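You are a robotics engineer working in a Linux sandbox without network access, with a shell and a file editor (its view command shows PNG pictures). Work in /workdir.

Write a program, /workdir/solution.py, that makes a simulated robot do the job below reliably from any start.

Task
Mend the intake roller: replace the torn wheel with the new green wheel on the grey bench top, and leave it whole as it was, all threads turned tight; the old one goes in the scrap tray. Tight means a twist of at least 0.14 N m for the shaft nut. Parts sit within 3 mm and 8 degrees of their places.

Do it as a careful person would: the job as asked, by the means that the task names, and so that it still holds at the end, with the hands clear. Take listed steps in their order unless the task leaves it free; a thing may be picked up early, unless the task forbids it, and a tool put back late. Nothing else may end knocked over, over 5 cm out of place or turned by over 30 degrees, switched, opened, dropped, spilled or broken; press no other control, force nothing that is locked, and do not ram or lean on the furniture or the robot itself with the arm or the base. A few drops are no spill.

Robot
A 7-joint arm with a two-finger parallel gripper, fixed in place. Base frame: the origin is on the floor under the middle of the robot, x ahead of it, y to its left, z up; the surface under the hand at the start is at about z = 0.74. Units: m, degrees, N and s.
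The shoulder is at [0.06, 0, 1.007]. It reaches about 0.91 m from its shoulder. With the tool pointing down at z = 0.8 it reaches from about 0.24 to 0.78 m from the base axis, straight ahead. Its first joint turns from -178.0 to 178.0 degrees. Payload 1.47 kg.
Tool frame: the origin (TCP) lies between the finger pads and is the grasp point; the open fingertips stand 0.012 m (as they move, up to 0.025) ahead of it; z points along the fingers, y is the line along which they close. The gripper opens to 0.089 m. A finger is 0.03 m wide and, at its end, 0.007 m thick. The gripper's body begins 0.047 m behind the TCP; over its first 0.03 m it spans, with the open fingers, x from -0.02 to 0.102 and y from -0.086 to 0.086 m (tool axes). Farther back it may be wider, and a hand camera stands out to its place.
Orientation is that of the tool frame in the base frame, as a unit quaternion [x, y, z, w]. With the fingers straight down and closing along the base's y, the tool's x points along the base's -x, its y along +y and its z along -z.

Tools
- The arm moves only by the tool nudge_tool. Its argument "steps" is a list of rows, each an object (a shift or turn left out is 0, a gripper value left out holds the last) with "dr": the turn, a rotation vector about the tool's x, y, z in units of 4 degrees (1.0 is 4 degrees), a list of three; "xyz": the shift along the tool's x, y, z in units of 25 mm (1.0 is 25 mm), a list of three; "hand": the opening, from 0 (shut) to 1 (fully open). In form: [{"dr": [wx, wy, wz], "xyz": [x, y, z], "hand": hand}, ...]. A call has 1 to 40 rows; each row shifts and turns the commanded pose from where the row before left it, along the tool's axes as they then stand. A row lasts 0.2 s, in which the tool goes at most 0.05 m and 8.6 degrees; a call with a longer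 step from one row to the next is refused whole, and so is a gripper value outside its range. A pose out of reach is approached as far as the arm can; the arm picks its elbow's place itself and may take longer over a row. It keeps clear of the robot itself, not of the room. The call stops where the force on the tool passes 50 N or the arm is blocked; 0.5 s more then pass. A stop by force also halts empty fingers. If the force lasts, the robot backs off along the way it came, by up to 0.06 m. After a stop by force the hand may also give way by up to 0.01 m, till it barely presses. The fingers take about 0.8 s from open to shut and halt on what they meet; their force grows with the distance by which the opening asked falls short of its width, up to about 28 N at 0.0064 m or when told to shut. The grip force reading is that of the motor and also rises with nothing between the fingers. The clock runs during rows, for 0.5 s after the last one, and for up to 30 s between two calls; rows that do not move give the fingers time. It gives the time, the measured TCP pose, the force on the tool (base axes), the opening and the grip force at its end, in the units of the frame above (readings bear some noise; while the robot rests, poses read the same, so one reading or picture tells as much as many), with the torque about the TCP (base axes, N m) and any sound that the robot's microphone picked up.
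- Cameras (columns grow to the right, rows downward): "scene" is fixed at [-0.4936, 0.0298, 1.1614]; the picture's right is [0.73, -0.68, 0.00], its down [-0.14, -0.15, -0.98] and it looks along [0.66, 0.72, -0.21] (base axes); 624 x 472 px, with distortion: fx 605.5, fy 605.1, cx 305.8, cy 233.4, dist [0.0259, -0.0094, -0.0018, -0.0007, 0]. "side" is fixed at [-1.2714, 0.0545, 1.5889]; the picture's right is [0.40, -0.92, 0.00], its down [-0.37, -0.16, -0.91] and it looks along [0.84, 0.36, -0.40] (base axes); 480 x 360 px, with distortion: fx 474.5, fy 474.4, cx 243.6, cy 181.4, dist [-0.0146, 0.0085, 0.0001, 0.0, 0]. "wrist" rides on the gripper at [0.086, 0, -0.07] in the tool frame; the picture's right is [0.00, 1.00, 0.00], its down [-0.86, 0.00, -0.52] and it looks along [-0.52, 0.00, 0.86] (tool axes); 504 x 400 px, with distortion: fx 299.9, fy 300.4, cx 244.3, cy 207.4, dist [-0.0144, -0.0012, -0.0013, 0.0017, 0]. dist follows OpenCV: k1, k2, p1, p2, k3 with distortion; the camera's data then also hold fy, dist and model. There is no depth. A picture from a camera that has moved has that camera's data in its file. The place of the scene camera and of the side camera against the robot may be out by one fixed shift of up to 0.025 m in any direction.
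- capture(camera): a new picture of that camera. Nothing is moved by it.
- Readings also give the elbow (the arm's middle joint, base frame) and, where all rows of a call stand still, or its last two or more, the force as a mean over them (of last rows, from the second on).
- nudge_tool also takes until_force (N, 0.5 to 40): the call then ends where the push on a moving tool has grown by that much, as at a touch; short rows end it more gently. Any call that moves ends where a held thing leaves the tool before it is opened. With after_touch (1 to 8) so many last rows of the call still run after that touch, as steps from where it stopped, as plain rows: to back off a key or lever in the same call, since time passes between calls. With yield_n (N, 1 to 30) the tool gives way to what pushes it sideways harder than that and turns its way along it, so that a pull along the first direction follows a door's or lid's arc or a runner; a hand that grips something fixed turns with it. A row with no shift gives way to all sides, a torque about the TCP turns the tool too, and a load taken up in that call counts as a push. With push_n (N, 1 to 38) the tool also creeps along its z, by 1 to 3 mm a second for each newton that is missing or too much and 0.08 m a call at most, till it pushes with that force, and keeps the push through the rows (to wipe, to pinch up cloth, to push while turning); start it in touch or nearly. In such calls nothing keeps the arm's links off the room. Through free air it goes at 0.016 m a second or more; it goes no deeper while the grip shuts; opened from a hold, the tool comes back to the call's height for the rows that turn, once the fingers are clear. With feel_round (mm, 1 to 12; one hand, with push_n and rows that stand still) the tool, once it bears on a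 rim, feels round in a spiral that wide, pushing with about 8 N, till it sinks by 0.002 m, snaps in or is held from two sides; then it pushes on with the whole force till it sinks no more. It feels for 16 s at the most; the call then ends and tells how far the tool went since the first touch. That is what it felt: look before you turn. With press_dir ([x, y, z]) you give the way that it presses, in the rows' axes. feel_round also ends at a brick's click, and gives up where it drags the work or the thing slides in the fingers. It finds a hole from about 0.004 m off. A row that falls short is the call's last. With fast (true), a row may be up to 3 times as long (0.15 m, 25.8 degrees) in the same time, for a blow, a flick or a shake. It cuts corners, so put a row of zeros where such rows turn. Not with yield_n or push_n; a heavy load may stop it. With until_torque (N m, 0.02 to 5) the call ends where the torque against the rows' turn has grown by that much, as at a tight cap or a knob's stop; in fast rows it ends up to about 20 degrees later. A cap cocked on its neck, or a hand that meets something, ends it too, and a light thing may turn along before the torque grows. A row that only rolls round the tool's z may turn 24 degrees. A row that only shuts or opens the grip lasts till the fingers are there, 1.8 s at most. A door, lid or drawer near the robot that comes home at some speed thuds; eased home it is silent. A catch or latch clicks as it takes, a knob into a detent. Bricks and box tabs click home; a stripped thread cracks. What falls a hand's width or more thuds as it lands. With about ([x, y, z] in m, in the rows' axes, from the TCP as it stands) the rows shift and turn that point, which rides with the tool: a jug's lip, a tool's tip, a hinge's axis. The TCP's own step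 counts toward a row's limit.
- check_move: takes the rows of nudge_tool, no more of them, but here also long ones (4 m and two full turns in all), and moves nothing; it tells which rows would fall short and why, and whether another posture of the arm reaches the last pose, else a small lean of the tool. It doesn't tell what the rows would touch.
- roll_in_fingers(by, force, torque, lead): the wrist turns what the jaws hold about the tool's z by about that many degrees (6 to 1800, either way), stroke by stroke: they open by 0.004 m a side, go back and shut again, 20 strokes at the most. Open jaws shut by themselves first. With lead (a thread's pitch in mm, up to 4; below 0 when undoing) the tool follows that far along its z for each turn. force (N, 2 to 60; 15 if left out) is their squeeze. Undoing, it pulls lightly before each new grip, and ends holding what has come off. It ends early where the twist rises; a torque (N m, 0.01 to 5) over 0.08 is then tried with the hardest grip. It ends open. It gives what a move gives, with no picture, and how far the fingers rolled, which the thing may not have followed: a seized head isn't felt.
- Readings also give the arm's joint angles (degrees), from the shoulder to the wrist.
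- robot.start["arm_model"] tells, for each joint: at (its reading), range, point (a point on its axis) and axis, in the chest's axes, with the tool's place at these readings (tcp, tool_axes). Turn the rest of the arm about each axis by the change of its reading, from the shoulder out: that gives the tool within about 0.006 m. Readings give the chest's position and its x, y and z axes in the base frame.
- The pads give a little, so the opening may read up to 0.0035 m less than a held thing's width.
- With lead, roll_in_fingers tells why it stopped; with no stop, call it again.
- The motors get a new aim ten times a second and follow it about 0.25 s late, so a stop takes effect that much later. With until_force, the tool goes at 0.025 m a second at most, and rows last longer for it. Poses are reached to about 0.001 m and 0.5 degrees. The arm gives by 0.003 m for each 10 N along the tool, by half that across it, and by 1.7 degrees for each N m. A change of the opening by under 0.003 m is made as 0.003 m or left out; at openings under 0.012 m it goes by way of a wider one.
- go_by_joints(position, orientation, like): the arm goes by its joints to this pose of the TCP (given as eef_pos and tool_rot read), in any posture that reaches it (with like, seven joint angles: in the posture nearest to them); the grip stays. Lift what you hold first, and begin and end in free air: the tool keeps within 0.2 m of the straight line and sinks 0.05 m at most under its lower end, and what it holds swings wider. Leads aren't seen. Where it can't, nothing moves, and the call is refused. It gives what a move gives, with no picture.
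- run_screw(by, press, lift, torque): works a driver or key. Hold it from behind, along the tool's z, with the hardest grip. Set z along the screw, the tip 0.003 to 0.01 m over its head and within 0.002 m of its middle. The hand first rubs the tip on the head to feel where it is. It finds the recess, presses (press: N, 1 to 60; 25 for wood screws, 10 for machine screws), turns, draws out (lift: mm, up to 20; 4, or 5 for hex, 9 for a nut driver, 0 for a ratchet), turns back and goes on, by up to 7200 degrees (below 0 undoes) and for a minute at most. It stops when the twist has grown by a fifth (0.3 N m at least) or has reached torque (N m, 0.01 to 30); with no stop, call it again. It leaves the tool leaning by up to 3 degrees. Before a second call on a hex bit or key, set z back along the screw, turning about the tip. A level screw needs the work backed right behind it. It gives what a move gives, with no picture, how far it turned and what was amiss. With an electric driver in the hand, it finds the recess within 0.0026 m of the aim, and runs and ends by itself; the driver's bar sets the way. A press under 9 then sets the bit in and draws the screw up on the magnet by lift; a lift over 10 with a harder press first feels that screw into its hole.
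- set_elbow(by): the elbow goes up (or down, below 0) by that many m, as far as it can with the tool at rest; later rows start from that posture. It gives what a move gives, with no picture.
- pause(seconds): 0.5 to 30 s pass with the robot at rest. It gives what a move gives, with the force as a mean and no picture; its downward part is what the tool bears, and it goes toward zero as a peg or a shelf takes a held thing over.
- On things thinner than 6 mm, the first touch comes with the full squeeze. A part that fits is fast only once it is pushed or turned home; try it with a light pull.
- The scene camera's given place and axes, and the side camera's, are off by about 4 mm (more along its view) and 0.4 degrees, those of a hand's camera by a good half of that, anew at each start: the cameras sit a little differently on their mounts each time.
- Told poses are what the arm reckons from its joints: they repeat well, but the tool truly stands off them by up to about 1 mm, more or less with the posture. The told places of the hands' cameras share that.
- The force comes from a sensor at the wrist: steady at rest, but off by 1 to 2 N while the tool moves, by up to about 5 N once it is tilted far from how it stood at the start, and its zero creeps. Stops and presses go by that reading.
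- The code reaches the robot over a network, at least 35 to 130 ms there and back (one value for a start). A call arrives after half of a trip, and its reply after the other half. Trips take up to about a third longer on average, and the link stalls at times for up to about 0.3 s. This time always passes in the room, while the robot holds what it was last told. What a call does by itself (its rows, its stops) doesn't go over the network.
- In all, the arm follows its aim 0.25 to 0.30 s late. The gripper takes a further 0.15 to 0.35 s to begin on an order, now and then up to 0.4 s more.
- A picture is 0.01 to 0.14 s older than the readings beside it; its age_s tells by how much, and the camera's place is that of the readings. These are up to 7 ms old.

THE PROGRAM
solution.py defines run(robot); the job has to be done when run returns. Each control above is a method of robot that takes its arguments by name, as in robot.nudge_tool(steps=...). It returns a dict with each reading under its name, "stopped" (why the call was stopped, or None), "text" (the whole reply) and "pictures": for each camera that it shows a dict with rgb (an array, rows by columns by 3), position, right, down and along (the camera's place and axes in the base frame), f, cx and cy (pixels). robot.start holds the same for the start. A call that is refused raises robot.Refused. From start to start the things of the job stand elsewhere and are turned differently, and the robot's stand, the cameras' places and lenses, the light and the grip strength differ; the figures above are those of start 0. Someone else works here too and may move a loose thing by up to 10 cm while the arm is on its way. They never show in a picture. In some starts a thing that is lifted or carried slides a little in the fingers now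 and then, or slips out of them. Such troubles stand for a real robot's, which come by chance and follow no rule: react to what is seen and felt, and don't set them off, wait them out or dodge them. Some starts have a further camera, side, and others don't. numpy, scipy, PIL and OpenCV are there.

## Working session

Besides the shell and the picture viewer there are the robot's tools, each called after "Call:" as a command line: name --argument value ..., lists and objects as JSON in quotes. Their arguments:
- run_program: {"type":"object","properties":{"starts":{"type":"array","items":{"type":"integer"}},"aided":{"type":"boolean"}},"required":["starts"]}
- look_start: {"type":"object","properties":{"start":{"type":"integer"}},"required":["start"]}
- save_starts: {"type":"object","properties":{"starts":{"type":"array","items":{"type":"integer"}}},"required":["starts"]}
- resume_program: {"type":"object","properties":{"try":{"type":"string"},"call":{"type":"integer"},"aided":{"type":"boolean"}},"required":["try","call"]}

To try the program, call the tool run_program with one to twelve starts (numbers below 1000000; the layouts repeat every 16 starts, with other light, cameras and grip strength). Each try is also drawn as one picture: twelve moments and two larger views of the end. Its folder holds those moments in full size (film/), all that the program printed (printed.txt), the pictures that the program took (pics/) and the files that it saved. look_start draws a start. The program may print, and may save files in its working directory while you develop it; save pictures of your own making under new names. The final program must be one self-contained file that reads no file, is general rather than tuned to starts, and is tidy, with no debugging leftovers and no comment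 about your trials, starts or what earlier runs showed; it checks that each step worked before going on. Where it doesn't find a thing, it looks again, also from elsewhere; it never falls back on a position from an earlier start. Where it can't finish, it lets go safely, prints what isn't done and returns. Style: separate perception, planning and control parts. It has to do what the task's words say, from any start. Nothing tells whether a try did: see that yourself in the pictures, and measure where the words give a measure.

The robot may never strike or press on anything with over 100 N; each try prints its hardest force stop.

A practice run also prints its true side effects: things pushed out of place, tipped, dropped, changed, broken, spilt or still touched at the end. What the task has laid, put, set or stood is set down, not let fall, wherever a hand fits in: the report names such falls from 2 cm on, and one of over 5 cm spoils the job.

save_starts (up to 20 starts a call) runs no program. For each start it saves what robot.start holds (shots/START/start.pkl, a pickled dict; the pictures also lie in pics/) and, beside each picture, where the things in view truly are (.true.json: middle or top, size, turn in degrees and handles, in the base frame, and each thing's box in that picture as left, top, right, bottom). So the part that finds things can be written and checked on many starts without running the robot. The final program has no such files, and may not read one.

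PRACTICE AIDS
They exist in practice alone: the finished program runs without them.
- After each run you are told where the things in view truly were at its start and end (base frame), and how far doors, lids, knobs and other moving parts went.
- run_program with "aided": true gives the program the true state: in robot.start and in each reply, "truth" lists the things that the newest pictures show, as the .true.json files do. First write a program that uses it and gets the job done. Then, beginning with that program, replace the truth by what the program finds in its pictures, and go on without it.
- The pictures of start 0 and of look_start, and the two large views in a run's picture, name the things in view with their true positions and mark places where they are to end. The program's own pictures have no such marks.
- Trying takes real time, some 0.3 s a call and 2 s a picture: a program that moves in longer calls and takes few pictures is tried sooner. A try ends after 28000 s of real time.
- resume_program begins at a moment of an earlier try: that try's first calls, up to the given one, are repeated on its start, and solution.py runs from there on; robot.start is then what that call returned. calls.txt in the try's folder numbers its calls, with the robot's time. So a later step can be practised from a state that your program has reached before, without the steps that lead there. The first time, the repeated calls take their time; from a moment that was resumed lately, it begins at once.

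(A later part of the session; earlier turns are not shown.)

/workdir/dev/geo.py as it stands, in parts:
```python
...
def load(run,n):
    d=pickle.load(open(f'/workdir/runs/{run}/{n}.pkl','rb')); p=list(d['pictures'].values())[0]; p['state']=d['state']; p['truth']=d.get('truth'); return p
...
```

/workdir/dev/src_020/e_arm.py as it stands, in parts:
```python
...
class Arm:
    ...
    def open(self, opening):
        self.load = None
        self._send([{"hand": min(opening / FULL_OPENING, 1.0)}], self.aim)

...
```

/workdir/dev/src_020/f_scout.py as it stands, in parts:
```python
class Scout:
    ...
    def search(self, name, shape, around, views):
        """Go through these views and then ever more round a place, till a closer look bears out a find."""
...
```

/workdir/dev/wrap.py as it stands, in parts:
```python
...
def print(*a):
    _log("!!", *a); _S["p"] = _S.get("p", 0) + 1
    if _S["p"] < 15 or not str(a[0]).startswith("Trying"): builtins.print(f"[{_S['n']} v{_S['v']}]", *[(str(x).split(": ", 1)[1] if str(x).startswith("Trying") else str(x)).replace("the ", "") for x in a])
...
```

```bash
cd /workdir && grep -n -A32 "> unscrew" runs/019_start56/log.txt | cut -c1-170 | head -24; grep -n -B8 -A28 "> tighten" runs/019_start56/log.txt | cut -c1-170
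```

```text
42:> unscrew
43-   #39 t72.7 nudge n1 [274.3 370.7 969.1] [ 0.2 31. ] F [-0.1, 0.0, 0.1] Tz -0.02 op 42.9 0.0  
44-   #40 t78.4 nudge n25 [482.8 458.4 969.1] [-125.2   -0.2] F [0.3, -0.3, 0.1] Tz 0.01 op 42.9 0.0  
45-   #41 t80.8 nudge n9 f5 [483.3 457.9 933.2] [-125.1   -0.3] F [-0.1, -0.2, -0.2] Tz 0.0 op 42.9 0.0  
46-   #42 t82.1 nudge n1 [483.2 458.  933.5] [-125.1   -0.3] F [-1.0, -0.7, 0.2] Tz 0.01 op 28.1 27.9  
47-   #43 t85.3 nudge n13 [483.4 457.9 934.2] [125.3   0.1] F [-0.2, -0.1, 0.0] Tz 0.0 op 28.1 28.0  
48-   #44 t86.6 nudge n1 [483.3 458.  934.2] [125.2   0.1] F [0.1, -0.1, 0.1] Tz 0.0 op 42.9 0.0  
49-   #45 t89.8 nudge n13 [483.3 458.5 935.3] [-125.2   -0.3] F [-0.2, 0.1, 0.0] Tz 0.0 op 42.9 0.1  
50-   #46 t90.7 nudge n1 f5 [483.1 458.4 934.8] [-125.    -0.3] F [-0.1, -0.1, 0.1] Tz 0.0 op 42.9 0.0  
51-   #47 t91.9 nudge n1 [483.  458.3 934.8] [-125.    -0.3] F [-0.4, -0.4, 0.0] Tz 0.0 op 28.1 28.4  
52-   #48 t95.2 nudge n13 [483.6 458.  935.6] [125.2   0.2] F [-1.0, 0.7, -0.2] Tz -0.03 op 28.1 28.1  
53-   #49 t96.4 nudge n1 [483.6 458.  935.7] [125.2   0.2] F [-0.1, -0.4, -0.1] Tz -0.01 op 43.7 0.0  
54-   #50 t99.7 nudge n13 [483.4 458.  935.7] [-124.9   -0.3] F [-0.1, -0.4, 0.3] Tz -0.01 op 43.7 0.1  
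55-   #51 t100.5 nudge n1 f5 [483.5 457.8 935.8] [-124.9   -0.3] F [0.4, -0.2, 0.1] Tz 0.0 op 43.7 0.0  
56-   #52 t102.0 nudge n1 [483.2 457.8 935.8] [-124.9   -0.3] F [-0.7, -0.7, 0.4] Tz 0.0 op 27.8 28.5  
57-   #53 t105.2 nudge n13 [483.2 458.  936.6] [125.2   0.2] F [0.0, -0.4, -0.5] Tz 0.0 op 27.8 28.3  
58-   #54 t106.7 nudge n1 [483.2 458.  936.6] [125.2   0.2] F [0.2, -0.1, -0.4] Tz 0.0 op 42.9 0.1  
59-   #55 t109.9 nudge n13 [483.7 457.8 936.5] [-125.2   -0.4] F [0.6, 0.1, 0.1] Tz -0.01 op 42.9 0.0  
60-   #56 t110.8 nudge n1 f5 [483.2 458.2 936.5] [-124.9   -0.3] F [0.4, 0.1, -0.1] Tz -0.01 op 42.9 0.0  
61-   #57 t112.0 nudge n1 [483.1 458.2 936.6] [-124.9   -0.4] F [0.0, -0.3, 0.0] Tz 0.0 op 28.1 27.9  
62-   #58 t116.1 nudge n13 [483.5 457.9 937.5] [125.1   0.2] F [-0.1, 0.2, -2.2] Tz 0.02 op 28.1 28.2  
63-   #59 t118.5 nudge n1 [483.6 457.9 938.2] [125.1   0.1] F [0.1, -0.2, 0.1] Tz 0.0 op 42.9 0.0  
64-   #60 t121.8 nudge n13 [484.1 457.9 938.3] [-125.1   -0.3] F [-0.2, -0.5, -0.2] Tz 0.0 op 42.9 0.1  
65-   #61 t122.7 nudge n1 f5 [483.8 458.  937.9] [-124.9   -0.3] F [0.2, -0.4, 0.1] Tz -0.01 op 42.9 0.2  
601-   #560 t969.9 nudge n1 [482.8 457.8 932.9] [124.9   0. ] F [-0.3, -0.3, -0.3] Tz -0.01 op 43.7 0.0  
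602-   #561 t971.4 nudge n1 [482.8 457.9 933.1] [124.9   0. ] F [-0.4, 0.1, -0.1] Tz -0.04 op 27.8 27.5  
603-   #562 t975.0 nudge n13 t0.1 [483.4 457.3 932. ] [-125.    0.] F [1.3, -1.0, -0.2] Tz -0.01 op 27.8 28.2  
604-   #563 t976.6 nudge n1 [483.2 457.9 932.2] [-125.1    0. ] F [-0.5, -0.4, -0.2] Tz -0.01 op 43.7 0.1  
605-   #564 t979.8 nudge n13 [483.7 457.8 932.2] [125.1  -0.1] F [-0.5, -0.5, -0.2] Tz -0.01 op 43.7 0.1  
606-   #565 t980.7 nudge n1 f5 [483.5 458.  933.7] [124.8  -0.1] F [-0.6, -0.4, -0.2] Tz -0.02 op 43.7 0.0  
607-   #566 t982.1 nudge n1 [483.4 457.7 933.7] [124.9  -0.1] F [-0.9, -1.5, -0.2] Tz -0.01 op 28.1 27.7  
608-   #567 t984.6 nudge n13 t0.1 [483.1 457.7 932.8] [-23.2  -0.1] F [-0.3, 0.0, 0.4] Tz -0.12 op 27.8 27.8 row 10: the torque grew by the amount asked 
609:> tighten
610-   #570 t987.9 nudge n1 [483.1 457.8 932.9] [-23.2  -0.2] F [-0.3, -0.4, 0.2] Tz -0.02 op 43.7 0.0  
611-   #571 t989.1 nudge n3 [483.8 457.3 933.7] [30.1 -0.2] F [0.1, -0.7, 0.1] Tz -0.02 op 44.0 0.1  
612-   #572 t990.0 nudge n1 f5 [483.1 457.7 934.7] [30.1 -0.3] F [-0.3, -0.5, 0.2] Tz -0.02 op 43.7 0.0  
613-   #573 t991.4 nudge n1 [483.3 457.9 934.9] [30.1 -0.1] F [-0.4, -0.6, -0.4] Tz -0.02 op 28.1 28.2  
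614-   #574 t992.5 nudge n2 [483.3 457.9 934.9] [28.2 -0.1] F [0.0, -0.7, -0.3] Tz 0.09 op 28.1 28.0  
615-   #575 t993.5 nudge n2 [483.3 457.9 934.9] [26.5 -0.2] F [-0.4, -0.6, 0.0] Tz 0.11 op 28.1 28.0  
616-   #576 t994.6 nudge n2 [483.3 457.9 934.9] [24.5 -0.2] F [0.0, -0.6, -0.3] Tz 0.13 op 28.1 28.2  
617-   #577 t995.7 nudge n2 [483.3 457.9 934.9] [22.2 -0.1] F [-0.6, -0.4, -0.2] Tz 0.16 op 28.1 28.2  
618-   #578 t996.7 nudge n2 [483.3 457.9 934.9] [20.5 -0.1] F [-0.5, -0.7, -0.3] Tz 0.18 op 28.1 28.1  
619-   #579 t997.8 nudge n2 [483.3 457.9 934.9] [18.4 -0.1] F [-0.4, -0.3, 0.0] Tz 0.19 op 28.1 28.0  
620-   #580 t998.8 nudge n2 [483.4 457.9 934.8] [16.4 -0.1] F [-0.3, -0.4, -0.3] Tz 0.19 op 28.1 28.0  
621-   #581 t999.9 nudge n2 [483.4 457.9 934.8] [14.5 -0.1] F [-0.1, -1.0, 0.0] Tz 0.23 op 28.1 28.0  
622-   #582 t1000.9 nudge n2 [483.4 457.9 934.8] [12.6 -0.1] F [-0.1, -0.7, 0.0] Tz 0.19 op 28.1 28.1  
623-   #583 t1002.0 nudge n2 [483.4 457.8 934.8] [10.7 -0.1] F [-0.3, -0.7, -0.3] Tz 0.22 op 28.1 27.6  
624-   #584 t1003.0 nudge n2 [483.5 457.9 934.8] [ 8.3 -0.1] F [-0.5, -0.4, 0.0] Tz 0.25 op 28.1 27.7  
625-< tighten True
626-   #585 t1004.3 nudge n1 [483.5 457.9 934.8] [ 7.8 -0.2] F [-0.8, -0.4, 0.0] Tz -0.01 op 36.6 0.1  
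627-   #586 t1006.1 nudge n6 [483.  458.  984.2] [ 7.8 -0.2] F [-0.4, -0.2, 0.0] Tz -0.02 op 36.6 0.1  
628-> scrap middle wheel
629-> find tray
630-   #587 t1008.3 nudge n7 [517.6 255.2 970.1] [ 0.2 31.1] F [-0.7, -0.5, 0.0] Tz -0.01 op 36.6 0.0  
631-  VIEW v66
632-  rest TRAY mid [606.7 304.7 760.4] yaw 76 tilt 0 s0.64 TRUE scrap tray d [0.7 0.7 0.4] dyaw 0.1 tilt 0
633-> find middle wheel
634-   #590 t1010.7 nudge n1 [520.3 256.3 970. ] [ 0.1 31. ] F [-0.4, -0.7, -0.1] Tz 0.01 op 36.6 0.0  
635-  VIEW v67
636-  rest TORN_WHEEL mid [607.2 305.2 755.4] yaw -138 tilt 0 s0.39 TRUE torn wheel d [1.2 0.2 0.4] dyaw 0.5 tilt 0
637-> check_roller
```

Call:
run_program --starts '[2000,2001,2002,2003,3117,4230,5351,6472,7593,8714,9835,10956]'

```text
start 2000: the program ran to its end; ended at 774 s after 459 calls; force stops 0; side effects: none; picture: runs/021_start2000/film.png
truly, at the start (base frame, m): roller pulley middle [0.018, 0.665, 0.778], turned 0.0 degrees; green wheel middle [0.018, 0.665, 0.797], turned 0.0 degrees; hex spacer middle [0.018, 0.665, 0.818], turned 0.0 degrees; green wheel middle [0.164, 0.619, 0.751], turned 108.0 degrees; hex spacer middle [0.018, 0.665, 0.86], turned 0.0 degrees; green wheel middle [0.018, 0.665, 0.88], turned 0.0 degrees; shaft collar middle [0.018, 0.665, 0.897], turned 0.0 degrees; shaft nut middle [0.018, 0.665, 0.912], turned 0.0 degrees; torn wheel middle [0.018, 0.665, 0.839], turned 0.0 degrees; scrap tray top [0.353, 0.672, 0.744], turned -6.0 degrees
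truly, at the end (base frame, m): roller pulley middle [0.018, 0.665, 0.778], turned 0.0 degrees; green wheel middle [0.018, 0.665, 0.797], turned 0.0 degrees; hex spacer middle [0.018, 0.665, 0.818], turned 0.0 degrees; green wheel middle [0.018, 0.665, 0.839], turned 120.0 degrees; hex spacer middle [0.018, 0.665, 0.859], turned -120.0 degrees; green wheel middle [0.018, 0.665, 0.88], turned 0.0 degrees; shaft collar middle [0.018, 0.665, 0.897], turned -1.0 degrees; shaft nut middle [0.018, 0.665, 0.912], turned 93.0 degrees; torn wheel middle [0.354, 0.671, 0.755], turned -12.0 degrees; intake roller leaflet middle [-0.092, 0.891, 0.873], turned 5.0 degrees; guard nut middle [-0.271, 0.64, 0.758], turned 0.0 degrees; guard nut middle [-0.321, 0.64, 0.758], turned 0.0 degrees; scrap tray middle [0.353, 0.672, 0.76], turned -6.0 degrees; fuse guard middle [-0.346, 0.716, 0.763], turned 0.0 degrees; guard board middle [-0.346, 0.68, 0.751], turned 0.0 degrees; white standoff middle [-0.371, 0.64, 0.768], turned 0.0 degrees
Trying to take off the upper spacer: the part has left the fingers.
Trying to put on the new wheel: the part has left the fingers.
The roller is mended.

start 2001: the program ran to its end; ended at 704 s after 419 calls; force stops 0; side effects: none; picture: runs/021_start2001/film.png
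truly, at the start (base frame, m): roller pulley middle [0.528, -0.412, 0.778], turned -135.0 degrees; green wheel middle [0.528, -0.412, 0.797], turned -135.0 degrees; hex spacer middle [0.528, -0.412, 0.818], turned -135.0 degrees; green wheel middle [0.441, -0.533, 0.751], turned -137.0 degrees; hex spacer middle [0.528, -0.412, 0.86], turned -135.0 degrees; green wheel middle [0.528, -0.412, 0.88], turned -135.0 degrees; shaft collar middle [0.528, -0.412, 0.897], turned -135.0 degrees; shaft nut middle [0.528, -0.412, 0.912], turned -135.0 degrees; torn wheel middle [0.528, -0.412, 0.839], turned -135.0 degrees; scrap tray top [0.315, -0.625, 0.744], turned -105.0 degrees
truly, at the end (base frame, m): roller pulley middle [0.529, -0.412, 0.778], turned -135.0 degrees; green wheel middle [0.529, -0.412, 0.797], turned -135.0 degrees; hex spacer middle [0.529, -0.412, 0.818], turned -135.0 degrees; green wheel middle [0.528, -0.412, 0.839], turned -135.0 degrees; hex spacer middle [0.528, -0.412, 0.86], turned -135.0 degrees; green wheel middle [0.529, -0.412, 0.88], turned -135.0 degrees; shaft collar middle [0.528, -0.412, 0.897], turned -136.0 degrees; shaft nut middle [0.528, -0.412, 0.912], turned -44.0 degrees; torn wheel middle [0.314, -0.625, 0.755], turned 164.0 degrees; intake roller leaflet middle [0.696, -0.633, 0.873], turned -145.0 degrees; guard nut middle [0.715, -0.19, 0.758], turned -135.0 degrees; scrap tray middle [0.315, -0.626, 0.76], turned -105.0 degrees; guard nut middle [0.751, -0.155, 0.758], turned -135.0 degrees; fuse guard middle [0.822, -0.191, 0.763], turned -135.0 degrees; guard board middle [0.797, -0.165, 0.751], turned -135.0 degrees; white standoff middle [0.786, -0.119, 0.768], turned -135.0 degrees
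The roller is mended.

start 2002: the program ran to its end; ended at 700 s after 415 calls; force stops 0; side effects: none; picture: runs/021_start2002/film.png
truly, at the start (base frame, m): roller pulley middle [0.565, 0.183, 0.778], turned -90.0 degrees; green wheel middle [0.565, 0.183, 0.797], turned -90.0 degrees; hex spacer middle [0.565, 0.183, 0.818], turned -90.0 degrees; green wheel middle [0.471, 0.166, 0.751], turned 107.0 degrees; hex spacer middle [0.565, 0.183, 0.86], turned -90.0 degrees; green wheel middle [0.565, 0.183, 0.88], turned -90.0 degrees; shaft collar middle [0.565, 0.183, 0.897], turned -90.0 degrees; shaft nut middle [0.565, 0.183, 0.912], turned -90.0 degrees; torn wheel middle [0.565, 0.183, 0.839], turned -90.0 degrees; scrap tray top [0.499, -0.091, 0.744], turned -8.0 degrees; scrap tray middle [0.499, -0.091, 0.76], turned -8.0 degrees
truly, at the end (base frame, m): roller pulley middle [0.565, 0.183, 0.778], turned -90.0 degrees; green wheel middle [0.565, 0.183, 0.797], turned -90.0 degrees; hex spacer middle [0.565, 0.183, 0.818], turned -90.0 degrees; green wheel middle [0.565, 0.183, 0.839], turned 90.0 degrees; hex spacer middle [0.565, 0.183, 0.86], turned -90.0 degrees; green wheel middle [0.565, 0.183, 0.88], turned -90.0 degrees; shaft collar middle [0.565, 0.183, 0.897], turned -89.0 degrees; shaft nut middle [0.565, 0.183, 0.912], turned 2.0 degrees; torn wheel middle [0.499, -0.091, 0.755], turned -116.0 degrees; scrap tray top [0.499, -0.092, 0.744], turned -8.0 degrees; intake roller leaflet middle [0.78, 0.164, 0.873], turned -75.0 degrees; guard nut middle [0.54, 0.472, 0.758], turned -90.0 degrees; scrap tray middle [0.499, -0.092, 0.76], turned -8.0 degrees; guard nut middle [0.54, 0.522, 0.758], turned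 -90.0 degrees; fuse guard middle [0.616, 0.547, 0.763], turned -90.0 degrees; guard board middle [0.58, 0.547, 0.751], turned -90.0 degrees
The roller is mended.

start 2003: the program ran to its end; ended at 717 s after 427 calls; force stops 0; side effects: none; picture: runs/021_start2003/film.png
truly, at the start (base frame, m): roller pulley middle [0.168, 0.615, 0.778], turned 0.0 degrees; green wheel middle [0.168, 0.615, 0.797], turned 0.0 degrees; hex spacer middle [0.168, 0.615, 0.818], turned 0.0 degrees; green wheel middle [0.236, 0.708, 0.751], turned -99.0 degrees; hex spacer middle [0.168, 0.615, 0.86], turned 0.0 degrees; green wheel middle [0.168, 0.615, 0.88], turned 0.0 degrees; shaft collar middle [0.168, 0.615, 0.897], turned 0.0 degrees; shaft nut middle [0.168, 0.615, 0.912], turned 0.0 degrees; torn wheel middle [0.168, 0.615, 0.839], turned 0.0 degrees; scrap tray top [0.361, 0.54, 0.744], turned -23.0 degrees; scrap tray middle [0.361, 0.54, 0.76], turned -23.0 degrees
truly, at the end (base frame, m): roller pulley middle [0.168, 0.615, 0.778], turned 0.0 degrees; green wheel middle [0.168, 0.615, 0.797], turned 0.0 degrees; hex spacer middle [0.168, 0.615, 0.818], turned 0.0 degrees; green wheel middle [0.168, 0.615, 0.839], turned 180.0 degrees; hex spacer middle [0.168, 0.615, 0.859], turned 1.0 degrees; green wheel middle [0.168, 0.615, 0.88], turned 1.0 degrees; shaft collar middle [0.168, 0.615, 0.897], turned 0.0 degrees; shaft nut middle [0.168, 0.615, 0.912], turned 88.0 degrees; torn wheel middle [0.361, 0.539, 0.755], turned -14.0 degrees; scrap tray top [0.361, 0.54, 0.744], turned -23.0 degrees; scrap tray middle [0.361, 0.54, 0.76], turned -23.0 degrees; intake roller leaflet middle [0.291, 0.897, 0.873], turned -14.0 degrees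; guard nut middle [-0.121, 0.59, 0.758], turned 0.0 degrees; guard nut middle [-0.171, 0.59, 0.758], turned 0.0 degrees; fuse guard middle [-0.196, 0.666, 0.763], turned 0.0 degrees; guard board middle [-0.196, 0.63, 0.751], turned 0.0 degrees
The roller is mended.

start 3117: the program ran to its end; ended at 680 s after 415 calls; force stops 0; side effects: none; picture: runs/021_start3117/film.png
truly, at the start (base frame, m): roller pulley middle [0.387, -0.553, 0.778], turned -135.0 degrees; green wheel middle [0.387, -0.553, 0.797], turned -135.0 degrees; hex spacer middle [0.387, -0.553, 0.818], turned -135.0 degrees; green wheel middle [0.395, -0.707, 0.751], turned 88.0 degrees; hex spacer middle [0.387, -0.553, 0.86], turned -135.0 degrees; green wheel middle [0.387, -0.553, 0.88], turned -135.0 degrees; shaft collar middle [0.387, -0.553, 0.897], turned -135.0 degrees; shaft nut middle [0.387, -0.553, 0.912], turned -135.0 degrees; torn wheel middle [0.387, -0.553, 0.839], turned -135.0 degrees; scrap tray top [0.147, -0.718, 0.744], turned -117.0 degrees
truly, at the end (base frame, m): roller pulley middle [0.387, -0.554, 0.778], turned -135.0 degrees; green wheel middle [0.387, -0.554, 0.797], turned -135.0 degrees; hex spacer middle [0.387, -0.554, 0.818], turned -135.0 degrees; green wheel middle [0.387, -0.553, 0.839], turned 105.0 degrees; hex spacer middle [0.387, -0.554, 0.859], turned -136.0 degrees; green wheel middle [0.387, -0.553, 0.88], turned -135.0 degrees; shaft collar middle [0.387, -0.553, 0.897], turned -135.0 degrees; shaft nut middle [0.387, -0.553, 0.912], turned -44.0 degrees; torn wheel middle [0.147, -0.719, 0.755], turned 166.0 degrees; intake roller leaflet middle [0.558, -0.833, 0.873], turned -139.0 degrees; guard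 nut middle [0.574, -0.331, 0.758], turned -135.0 degrees; scrap tray middle [0.147, -0.719, 0.76], turned -117.0 degrees; guard nut middle [0.609, -0.296, 0.758], turned -135.0 degrees; fuse guard middle [0.681, -0.332, 0.763], turned -135.0 degrees; guard board middle [0.655, -0.307, 0.751], turned -135.0 degrees; white standoff middle [0.644, -0.261, 0.768], turned -135.0 degrees
The roller is mended.

start 4230: the program ran to its end; ended at 1029 s after 615 calls; force stops 0; side effects: none; picture: runs/021_start4230/film.png
truly, at the start (base frame, m): roller pulley middle [0.387, -0.483, 0.778], turned -135.0 degrees; green wheel middle [0.387, -0.483, 0.797], turned -135.0 degrees; hex spacer middle [0.387, -0.483, 0.818], turned -135.0 degrees; green wheel middle [0.347, -0.618, 0.751], turned 27.0 degrees; hex spacer middle [0.387, -0.483, 0.86], turned -135.0 degrees; green wheel middle [0.387, -0.483, 0.88], turned -135.0 degrees; shaft collar middle [0.387, -0.483, 0.897], turned -135.0 degrees; shaft nut middle [0.387, -0.483, 0.912], turned -135.0 degrees; torn wheel middle [0.387, -0.483, 0.839], turned -135.0 degrees; scrap tray top [0.21, -0.73, 0.744], turned -126.0 degrees
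truly, at the end (base frame, m): roller pulley middle [0.387, -0.483, 0.778], turned -135.0 degrees; green wheel middle [0.387, -0.483, 0.797], turned -135.0 degrees; hex spacer middle [0.387, -0.483, 0.818], turned -135.0 degrees; green wheel middle [0.387, -0.483, 0.839], turned 45.0 degrees; hex spacer middle [0.387, -0.483, 0.86], turned -75.0 degrees; green wheel middle [0.387, -0.483, 0.88], turned -135.0 degrees; shaft collar middle [0.387, -0.483, 0.897], turned -135.0 degrees; shaft nut middle [0.387, -0.483, 0.912], turned -24.0 degrees; torn wheel middle [0.21, -0.73, 0.755], turned -118.0 degrees; intake roller leaflet middle [0.654, -0.612, 0.873], turned -135.0 degrees; guard nut middle [0.574, -0.261, 0.758], turned -135.0 degrees; scrap tray middle [0.21, -0.73, 0.76], turned -126.0 degrees; guard nut middle [0.609, -0.225, 0.758], turned -135.0 degrees; fuse guard middle [0.681, -0.261, 0.763], turned -135.0 degrees; guard board middle [0.655, -0.236, 0.751], turned -135.0 degrees; white standoff middle [0.644, -0.19, 0.768], turned -135.0 degrees
Trying to put on the upper spacer: the part has left the fingers.
Trying to put on the upper spacer: the part has left the fingers.
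Trying to put on the upper spacer: the upper spacer needs a new grip.
Trying to screw the nut on tight: the part has left the fingers.
Trying to screw the nut on tight: the nut needs a new grip.
Trying to screw the nut on tight: the nut needs a new grip.
The roller is mended.

start 5351: the program ran to its end; ended at 747 s after 434 calls; force stops 0; side effects: none; picture: runs/021_start5351/film.png
truly, at the start (base frame, m): roller pulley middle [0.665, 0.183, 0.778], turned -90.0 degrees; green wheel middle [0.665, 0.183, 0.797], turned -90.0 degrees; hex spacer middle [0.665, 0.183, 0.818], turned -90.0 degrees; green wheel middle [0.767, 0.14, 0.751], turned 34.0 degrees; hex spacer middle [0.665, 0.183, 0.86], turned -90.0 degrees; green wheel middle [0.665, 0.183, 0.88], turned -90.0 degrees; shaft collar middle [0.665, 0.183, 0.897], turned -90.0 degrees; shaft nut middle [0.665, 0.183, 0.912], turned -90.0 degrees; torn wheel middle [0.665, 0.183, 0.839], turned -90.0 degrees; scrap tray top [0.65, -0.129, 0.744], turned -57.0 degrees
truly, at the end (base frame, m): roller pulley middle [0.665, 0.183, 0.778], turned -90.0 degrees; green wheel middle [0.665, 0.183, 0.797], turned -90.0 degrees; hex spacer middle [0.665, 0.183, 0.818], turned -90.0 degrees; green wheel middle [0.665, 0.183, 0.839], turned 30.0 degrees; hex spacer middle [0.665, 0.183, 0.859], turned -90.0 degrees; green wheel middle [0.665, 0.183, 0.88], turned -90.0 degrees; shaft collar middle [0.665, 0.183, 0.897], turned -90.0 degrees; shaft nut middle [0.665, 0.183, 0.912], turned 1.0 degrees; torn wheel middle [0.65, -0.128, 0.755], turned -74.0 degrees; scrap tray top [0.65, -0.129, 0.744], turned -57.0 degrees; intake roller leaflet middle [0.962, 0.233, 0.873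], turned -94.0 degrees; guard nut middle [0.64, 0.472, 0.758], turned -90.0 degrees; scrap tray middle [0.65, -0.129, 0.76], turned -57.0 degrees; guard nut middle [0.64, 0.522, 0.758], turned -90.0 degrees; fuse guard middle [0.716, 0.547, 0.763], turned -90.0 degrees; guard board middle [0.68, 0.547, 0.751], turned -90.0 degrees
Trying to put on the new wheel: the new wheel is no longer as it was.
The roller is mended.

start 6472: the program ran to its end; ended at 806 s after 461 calls; force stops 0; side effects: none; picture: runs/021_start6472/film.png
truly, at the start (base frame, m): roller pulley middle [0.483, 0.458, 0.778], turned -45.0 degrees; green wheel middle [0.483, 0.458, 0.797], turned -45.0 degrees; hex spacer middle [0.483, 0.458, 0.818], turned -45.0 degrees; green wheel middle [0.53, 0.541, 0.751], turned -51.0 degrees; hex spacer middle [0.483, 0.458, 0.86], turned -45.0 degrees; green wheel middle [0.483, 0.458, 0.88], turned -45.0 degrees; shaft collar middle [0.483, 0.458, 0.897], turned -45.0 degrees; shaft nut middle [0.483, 0.458, 0.912], turned -45.0 degrees; torn wheel middle [0.483, 0.458, 0.839], turned -45.0 degrees; scrap tray top [0.605, 0.304, 0.744], turned 76.0 degrees; guard nut middle [0.261, 0.645, 0.758], turned -45.0 degrees; guard nut middle [0.225, 0.68, 0.758], turned -45.0 degrees; white standoff middle [0.19, 0.715, 0.768], turned -45.0 degrees; white standoff middle [0.155, 0.751, 0.768], turned -45.0 degrees
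truly, at the end (base frame, m): roller pulley middle [0.483, 0.458, 0.778], turned -45.0 degrees; green wheel middle [0.483, 0.458, 0.797], turned -45.0 degrees; hex spacer middle [0.483, 0.458, 0.818], turned -45.0 degrees; green wheel middle [0.483, 0.458, 0.839], turned -45.0 degrees; hex spacer middle [0.483, 0.458, 0.859], turned -45.0 degrees; green wheel middle [0.483, 0.458, 0.88], turned -105.0 degrees; shaft collar middle [0.482, 0.458, 0.897], turned -45.0 degrees; shaft nut middle [0.483, 0.458, 0.912], turned 44.0 degrees; torn wheel middle [0.605, 0.304, 0.755], turned -18.0 degrees; scrap tray top [0.606, 0.304, 0.744], turned 76.0 degrees; scrap tray middle [0.606, 0.304, 0.76], turned 76.0 degrees; intake roller leaflet middle [0.649, 0.67, 0.873], turned -51.0 degrees; guard nut middle [0.261, 0.645, 0.758], turned -45.0 degrees; guard nut middle [0.225, 0.68, 0.758], turned -45.0 degrees; fuse guard middle [0.261, 0.751, 0.763], turned -45.0 degrees; guard board middle [0.236, 0.726, 0.751], turned -45.0 degrees
Trying to put on the new wheel: the new wheel needs a new grip.
The roller is mended.

start 7593: the program ran to its end; ended at 789 s after 453 calls; force stops 0; side effects: none; picture: runs/021_start7593/film.png
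truly, at the start (base frame, m): roller pulley middle [0.529, -0.341, 0.778], turned -135.0 degrees; green wheel middle [0.529, -0.341, 0.797], turned -135.0 degrees; hex spacer middle [0.529, -0.341, 0.818], turned -135.0 degrees; green wheel middle [0.438, -0.464, 0.751], turned -1.0 degrees; hex spacer middle [0.529, -0.341, 0.86], turned -135.0 degrees; green wheel middle [0.529, -0.341, 0.88], turned -135.0 degrees; shaft collar middle [0.529, -0.341, 0.897], turned -135.0 degrees; shaft nut middle [0.529, -0.341, 0.912], turned -135.0 degrees; torn wheel middle [0.529, -0.341, 0.839], turned -135.0 degrees; scrap tray top [0.365, -0.609, 0.744], turned -165.0 degrees
truly, at the end (base frame, m): roller pulley middle [0.529, -0.341, 0.778], turned -135.0 degrees; green wheel middle [0.529, -0.341, 0.797], turned -135.0 degrees; hex spacer middle [0.529, -0.341, 0.818], turned -135.0 degrees; green wheel middle [0.529, -0.341, 0.839], turned -15.0 degrees; hex spacer middle [0.529, -0.341, 0.859], turned -136.0 degrees; green wheel middle [0.528, -0.341, 0.88], turned -135.0 degrees; shaft collar middle [0.528, -0.341, 0.897], turned -135.0 degrees; shaft nut middle [0.529, -0.341, 0.912], turned -52.0 degrees; torn wheel middle [0.365, -0.61, 0.755], turned -172.0 degrees; scrap tray top [0.365, -0.61, 0.744], turned -165.0 degrees; intake roller leaflet middle [0.726, -0.485, 0.873], turned -136.0 degrees; guard nut middle [0.715, -0.119, 0.758], turned -135.0 degrees; scrap tray middle [0.365, -0.61, 0.76], turned -165.0 degrees; guard nut middle [0.751, -0.084, 0.758], turned -135.0 degrees; fuse guard middle [0.822, -0.12, 0.763], turned -135.0 degrees; guard board middle [0.797, -0.094, 0.751], turned -135.0 degrees
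Trying to put on the collar: the fingers did not close on the collar.
The roller is mended.

start 8714: the program ran to its end; ended at 428 s after 254 calls; force stops 0; side effects: ir nut is still touched; picture: runs/021_start8714/film.png
truly, at the start (base frame, m): roller pulley middle [0.599, -0.341, 0.778], turned -135.0 degrees; green wheel middle [0.599, -0.341, 0.797], turned -135.0 degrees; hex spacer middle [0.599, -0.341, 0.818], turned -135.0 degrees; green wheel middle [0.529, -0.479, 0.751], turned -18.0 degrees; hex spacer middle [0.599, -0.341, 0.86], turned -135.0 degrees; green wheel middle [0.599, -0.341, 0.88], turned -135.0 degrees; shaft collar middle [0.599, -0.341, 0.897], turned -135.0 degrees; shaft nut middle [0.599, -0.341, 0.912], turned -135.0 degrees; torn wheel middle [0.599, -0.341, 0.839], turned -135.0 degrees
truly, at the end (base frame, m): roller pulley middle [0.599, -0.341, 0.778], turned -135.0 degrees; green wheel middle [0.599, -0.341, 0.797], turned -135.0 degrees; hex spacer middle [0.599, -0.341, 0.818], turned -135.0 degrees; green wheel middle [0.529, -0.479, 0.751], turned -18.0 degrees; hex spacer middle [0.599, -0.341, 0.86], turned -135.0 degrees; green wheel middle [0.599, -0.341, 0.88], turned -135.0 degrees; shaft collar middle [0.599, -0.341, 0.897], turned -135.0 degrees; shaft nut middle [0.16, -0.023, 0.062], turned 175.0 degrees; torn wheel middle [0.599, -0.341, 0.839], turned -135.0 degrees
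Trying to take off the nut: the part has left the fingers.
Trying to take off the nut: the nut is not in sight.
Trying to take off the nut: the nut is not in sight.
Trying to take off the nut: the nut is not in sight.
Trying to take off the nut: the nut is not in sight.
Not done: take off the nut, and all that follows it.

start 9835: the program ran to its end; ended at 798 s after 454 calls; force stops 0; side effects: none; picture: runs/021_start9835/film.png
truly, at the start (base frame, m): roller pulley middle [0.458, -0.483, 0.778], turned -135.0 degrees; green wheel middle [0.458, -0.483, 0.797], turned -135.0 degrees; hex spacer middle [0.458, -0.483, 0.818], turned -135.0 degrees; green wheel middle [0.438, -0.602, 0.751], turned 124.0 degrees; hex spacer middle [0.458, -0.483, 0.86], turned -135.0 degrees; green wheel middle [0.458, -0.483, 0.88], turned -135.0 degrees; shaft collar middle [0.458, -0.483, 0.897], turned -135.0 degrees; shaft nut middle [0.458, -0.483, 0.912], turned -135.0 degrees; torn wheel middle [0.458, -0.483, 0.839], turned -135.0 degrees; scrap tray top [0.24, -0.744, 0.744], turned -120.0 degrees
truly, at the end (base frame, m): roller pulley middle [0.458, -0.483, 0.778], turned -135.0 degrees; green wheel middle [0.458, -0.483, 0.797], turned -135.0 degrees; hex spacer middle [0.458, -0.483, 0.818], turned -135.0 degrees; green wheel middle [0.458, -0.483, 0.839], turned 105.0 degrees; hex spacer middle [0.458, -0.483, 0.859], turned -135.0 degrees; green wheel middle [0.458, -0.483, 0.88], turned -136.0 degrees; shaft collar middle [0.458, -0.482, 0.897], turned -75.0 degrees; shaft nut middle [0.458, -0.483, 0.912], turned -47.0 degrees; torn wheel middle [0.241, -0.744, 0.755], turned -114.0 degrees; intake roller leaflet middle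 [0.604, -0.69, 0.873], turned -139.0 degrees; guard nut middle [0.645, -0.261, 0.758], turned -135.0 degrees; guard nut middle [0.68, -0.225, 0.758], turned -135.0 degrees; scrap tray middle [0.24, -0.744, 0.76], turned -120.0 degrees; fuse guard middle [0.751, -0.261, 0.763], turned -135.0 degrees; guard board middle [0.726, -0.236, 0.751], turned -135.0 degrees; white standoff middle [0.715, -0.19, 0.768], turned -135.0 degrees
Trying to put on the collar: the part has left the fingers.
The roller is mended.

start 10956: the program ran to its end; ended at 731 s after 440 calls; force stops 0; side effects: none; picture: runs/021_start10956/film.png
truly, at the start (base frame, m): roller pulley middle [0.412, 0.529, 0.778], turned -45.0 degrees; green wheel middle [0.412, 0.529, 0.797], turned -45.0 degrees; hex spacer middle [0.412, 0.529, 0.818], turned -45.0 degrees; green wheel middle [0.512, 0.441, 0.751], turned -66.0 degrees; hex spacer middle [0.412, 0.529, 0.86], turned -45.0 degrees; green wheel middle [0.412, 0.529, 0.88], turned -45.0 degrees; shaft collar middle [0.412, 0.529, 0.897], turned -45.0 degrees; shaft nut middle [0.412, 0.529, 0.912], turned -45.0 degrees; torn wheel middle [0.412, 0.529, 0.839], turned -45.0 degrees; scrap tray top [0.607, 0.269, 0.744], turned -73.0 degrees
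truly, at the end (base frame, m): roller pulley middle [0.412, 0.529, 0.778], turned -45.0 degrees; green wheel middle [0.412, 0.529, 0.797], turned -45.0 degrees; hex spacer middle [0.412, 0.529, 0.818], turned -45.0 degrees; green wheel middle [0.412, 0.529, 0.839], turned -45.0 degrees; hex spacer middle [0.412, 0.529, 0.859], turned -45.0 degrees; green wheel middle [0.412, 0.528, 0.88], turned -45.0 degrees; shaft collar middle [0.412, 0.529, 0.897], turned -45.0 degrees; shaft nut middle [0.412, 0.529, 0.912], turned 44.0 degrees; torn wheel middle [0.607, 0.27, 0.755], turned -85.0 degrees; scrap tray top [0.607, 0.27, 0.744], turned -73.0 degrees; intake roller leaflet middle [0.538, 0.677, 0.873], turned -42.0 degrees; guard nut middle [0.19, 0.715, 0.758], turned -45.0 degrees; scrap tray middle [0.607, 0.27, 0.76], turned -73.0 degrees; guard nut middle [0.155, 0.751, 0.758], turned -45.0 degrees; fuse guard middle [0.191, 0.822, 0.763], turned -45.0 degrees; guard board middle [0.165, 0.797, 0.751], turned -45.0 degrees
Trying to put on the upper spacer: the upper spacer is no longer as it was.
The roller is mended.
```

```bash
cd /workdir && python - <<'E'
import pickle,glob,re,os
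for d in sorted(glob.glob('runs/01[6-9]*')):
    vs=sorted(glob.glob(d+'/v*.pkl'),key=lambda s:int(re.findall(r'v(\d+)',s)[-1]))
    if not vs: continue
    log=open(d+'/log.txt').read()
    if 'mended' not in log: continue
    def nut(v):
        T=pickle.load(open(v,'rb'))['truth'] or []
        return next((t for t in T if t['name']=='shaft nut'),None)
    a,b=nut(vs[1]),nut(vs[-1])
    if not a or not b: continue
    tz=re.findall(r'Tz (\S+)',log.split('> tighten')[-1].split('< tighten')[0])[4:]
    print(d[5:], round((b['yaw']-a['yaw'])%360), 'nutdrop' if re.search(r'nut( on tight)?: the part has left',log) else '', len(tz), tz[0], tz[-1])
E
cat runs/021_start8714/calls.txt | sed -n 85,125p | tr '\n' ';'; ls runs/021_start8714/pics | head -40 | tr '\n' ' '
```

```text
016_start34 77  9 -0.02 0.25
016_start37 88  11 0.16 0.25
016_start38 164 nutdrop 10 0.0 0.24
017_start36 93  5 0.2 0.23
017_start39 1 nutdrop 8 0.01 0.25
017_start41 92  10 0.0 0.24
017_start42 89  5 0.19 0.25
017_start43 138 nutdrop 3 0.26 0.29
017_start44 90  5 0.01 0.25
018_start45 89 nutdrop 5 0.19 0.23
018_start46 199 nutdrop 3 0.22 0.24
018_start49 97 nutdrop 5 0.18 0.26
018_start52 91  6 0.16 0.24
018_start53 90  9 0.0 0.23
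018_start54 155 nutdrop 5 0.2 0.24
019_start47 88 nutdrop 5 0.21 0.23
019_start48 91  8 0.14 0.22
019_start50 90  5 0.19 0.22
019_start56 238 nutdrop 11 0.09 0.25
019_start57 129 nutdrop 10 0.12 0.23
019_start58 87  6 0.15 0.23
019_start59 84  8 0.17 0.25
85 157.7 s go_by_joints;86 159.8 s nudge_tool;87 162.9 s nudge_tool;88 163.8 s nudge_tool;89 165.2 s nudge_tool;90 168.4 s nudge_tool;91 169.7 s nudge_tool;92 170.7 s pause;93 171.6 s go_by_joints;94 172.8 s nudge_tool;95 176.0 s nudge_tool;96 176.8 s nudge_tool;97 177.6 s nudge_tool;98 178.4 s nudge_tool;99 179.8 s nudge_tool;100 183.1 s nudge_tool;101 185.6 s nudge_tool;102 185.8 s check_move;103 186.6 s nudge_tool;104 187.1 s nudge_tool;105 188.1 s pause;106 189.0 s go_by_joints;107 190.3 s nudge_tool;108 191.7 s nudge_tool;109 196.3 s nudge_tool;110 197.4 s pause;111 197.4 s capture;112 199.2 s nudge_tool;113 200.2 s pause;114 200.3 s capture;115 202.3 s nudge_tool;116 203.4 s pause;117 203.4 s capture;118 205.5 s nudge_tool;119 206.6 s pause;120 206.6 s capture;121 208.7 s nudge_tool;122 209.8 s pause;123 209.8 s capture;124 212.2 s nudge_tool;125 213.2 s pause;000_scene.json 000_scene.png 000_side.json 000_side.png 000_wrist.json 000_wrist.png 004_wrist.json 004_wrist.png 007_wrist.json 007_wrist.png 011_wrist.json 011_wrist.png 015_wrist.json 015_wrist.png 019_wrist.json 019_wrist.png 023_wrist.json 023_wrist.png 028_wrist.json 028_wrist.png 032_wrist.json 032_wrist.png 037_wrist.json 037_wrist.png 044_wrist.json 044_wrist.png 049_wrist.json 049_wrist.png 136_wrist.json 136_wrist.png 139_wrist.json 139_wrist.png 142_wrist.json 142_wrist.png 145_wrist.json 145_wrist.png 149_wrist.json 149_wrist.png 152_wrist.json 152_wrist.png 
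```

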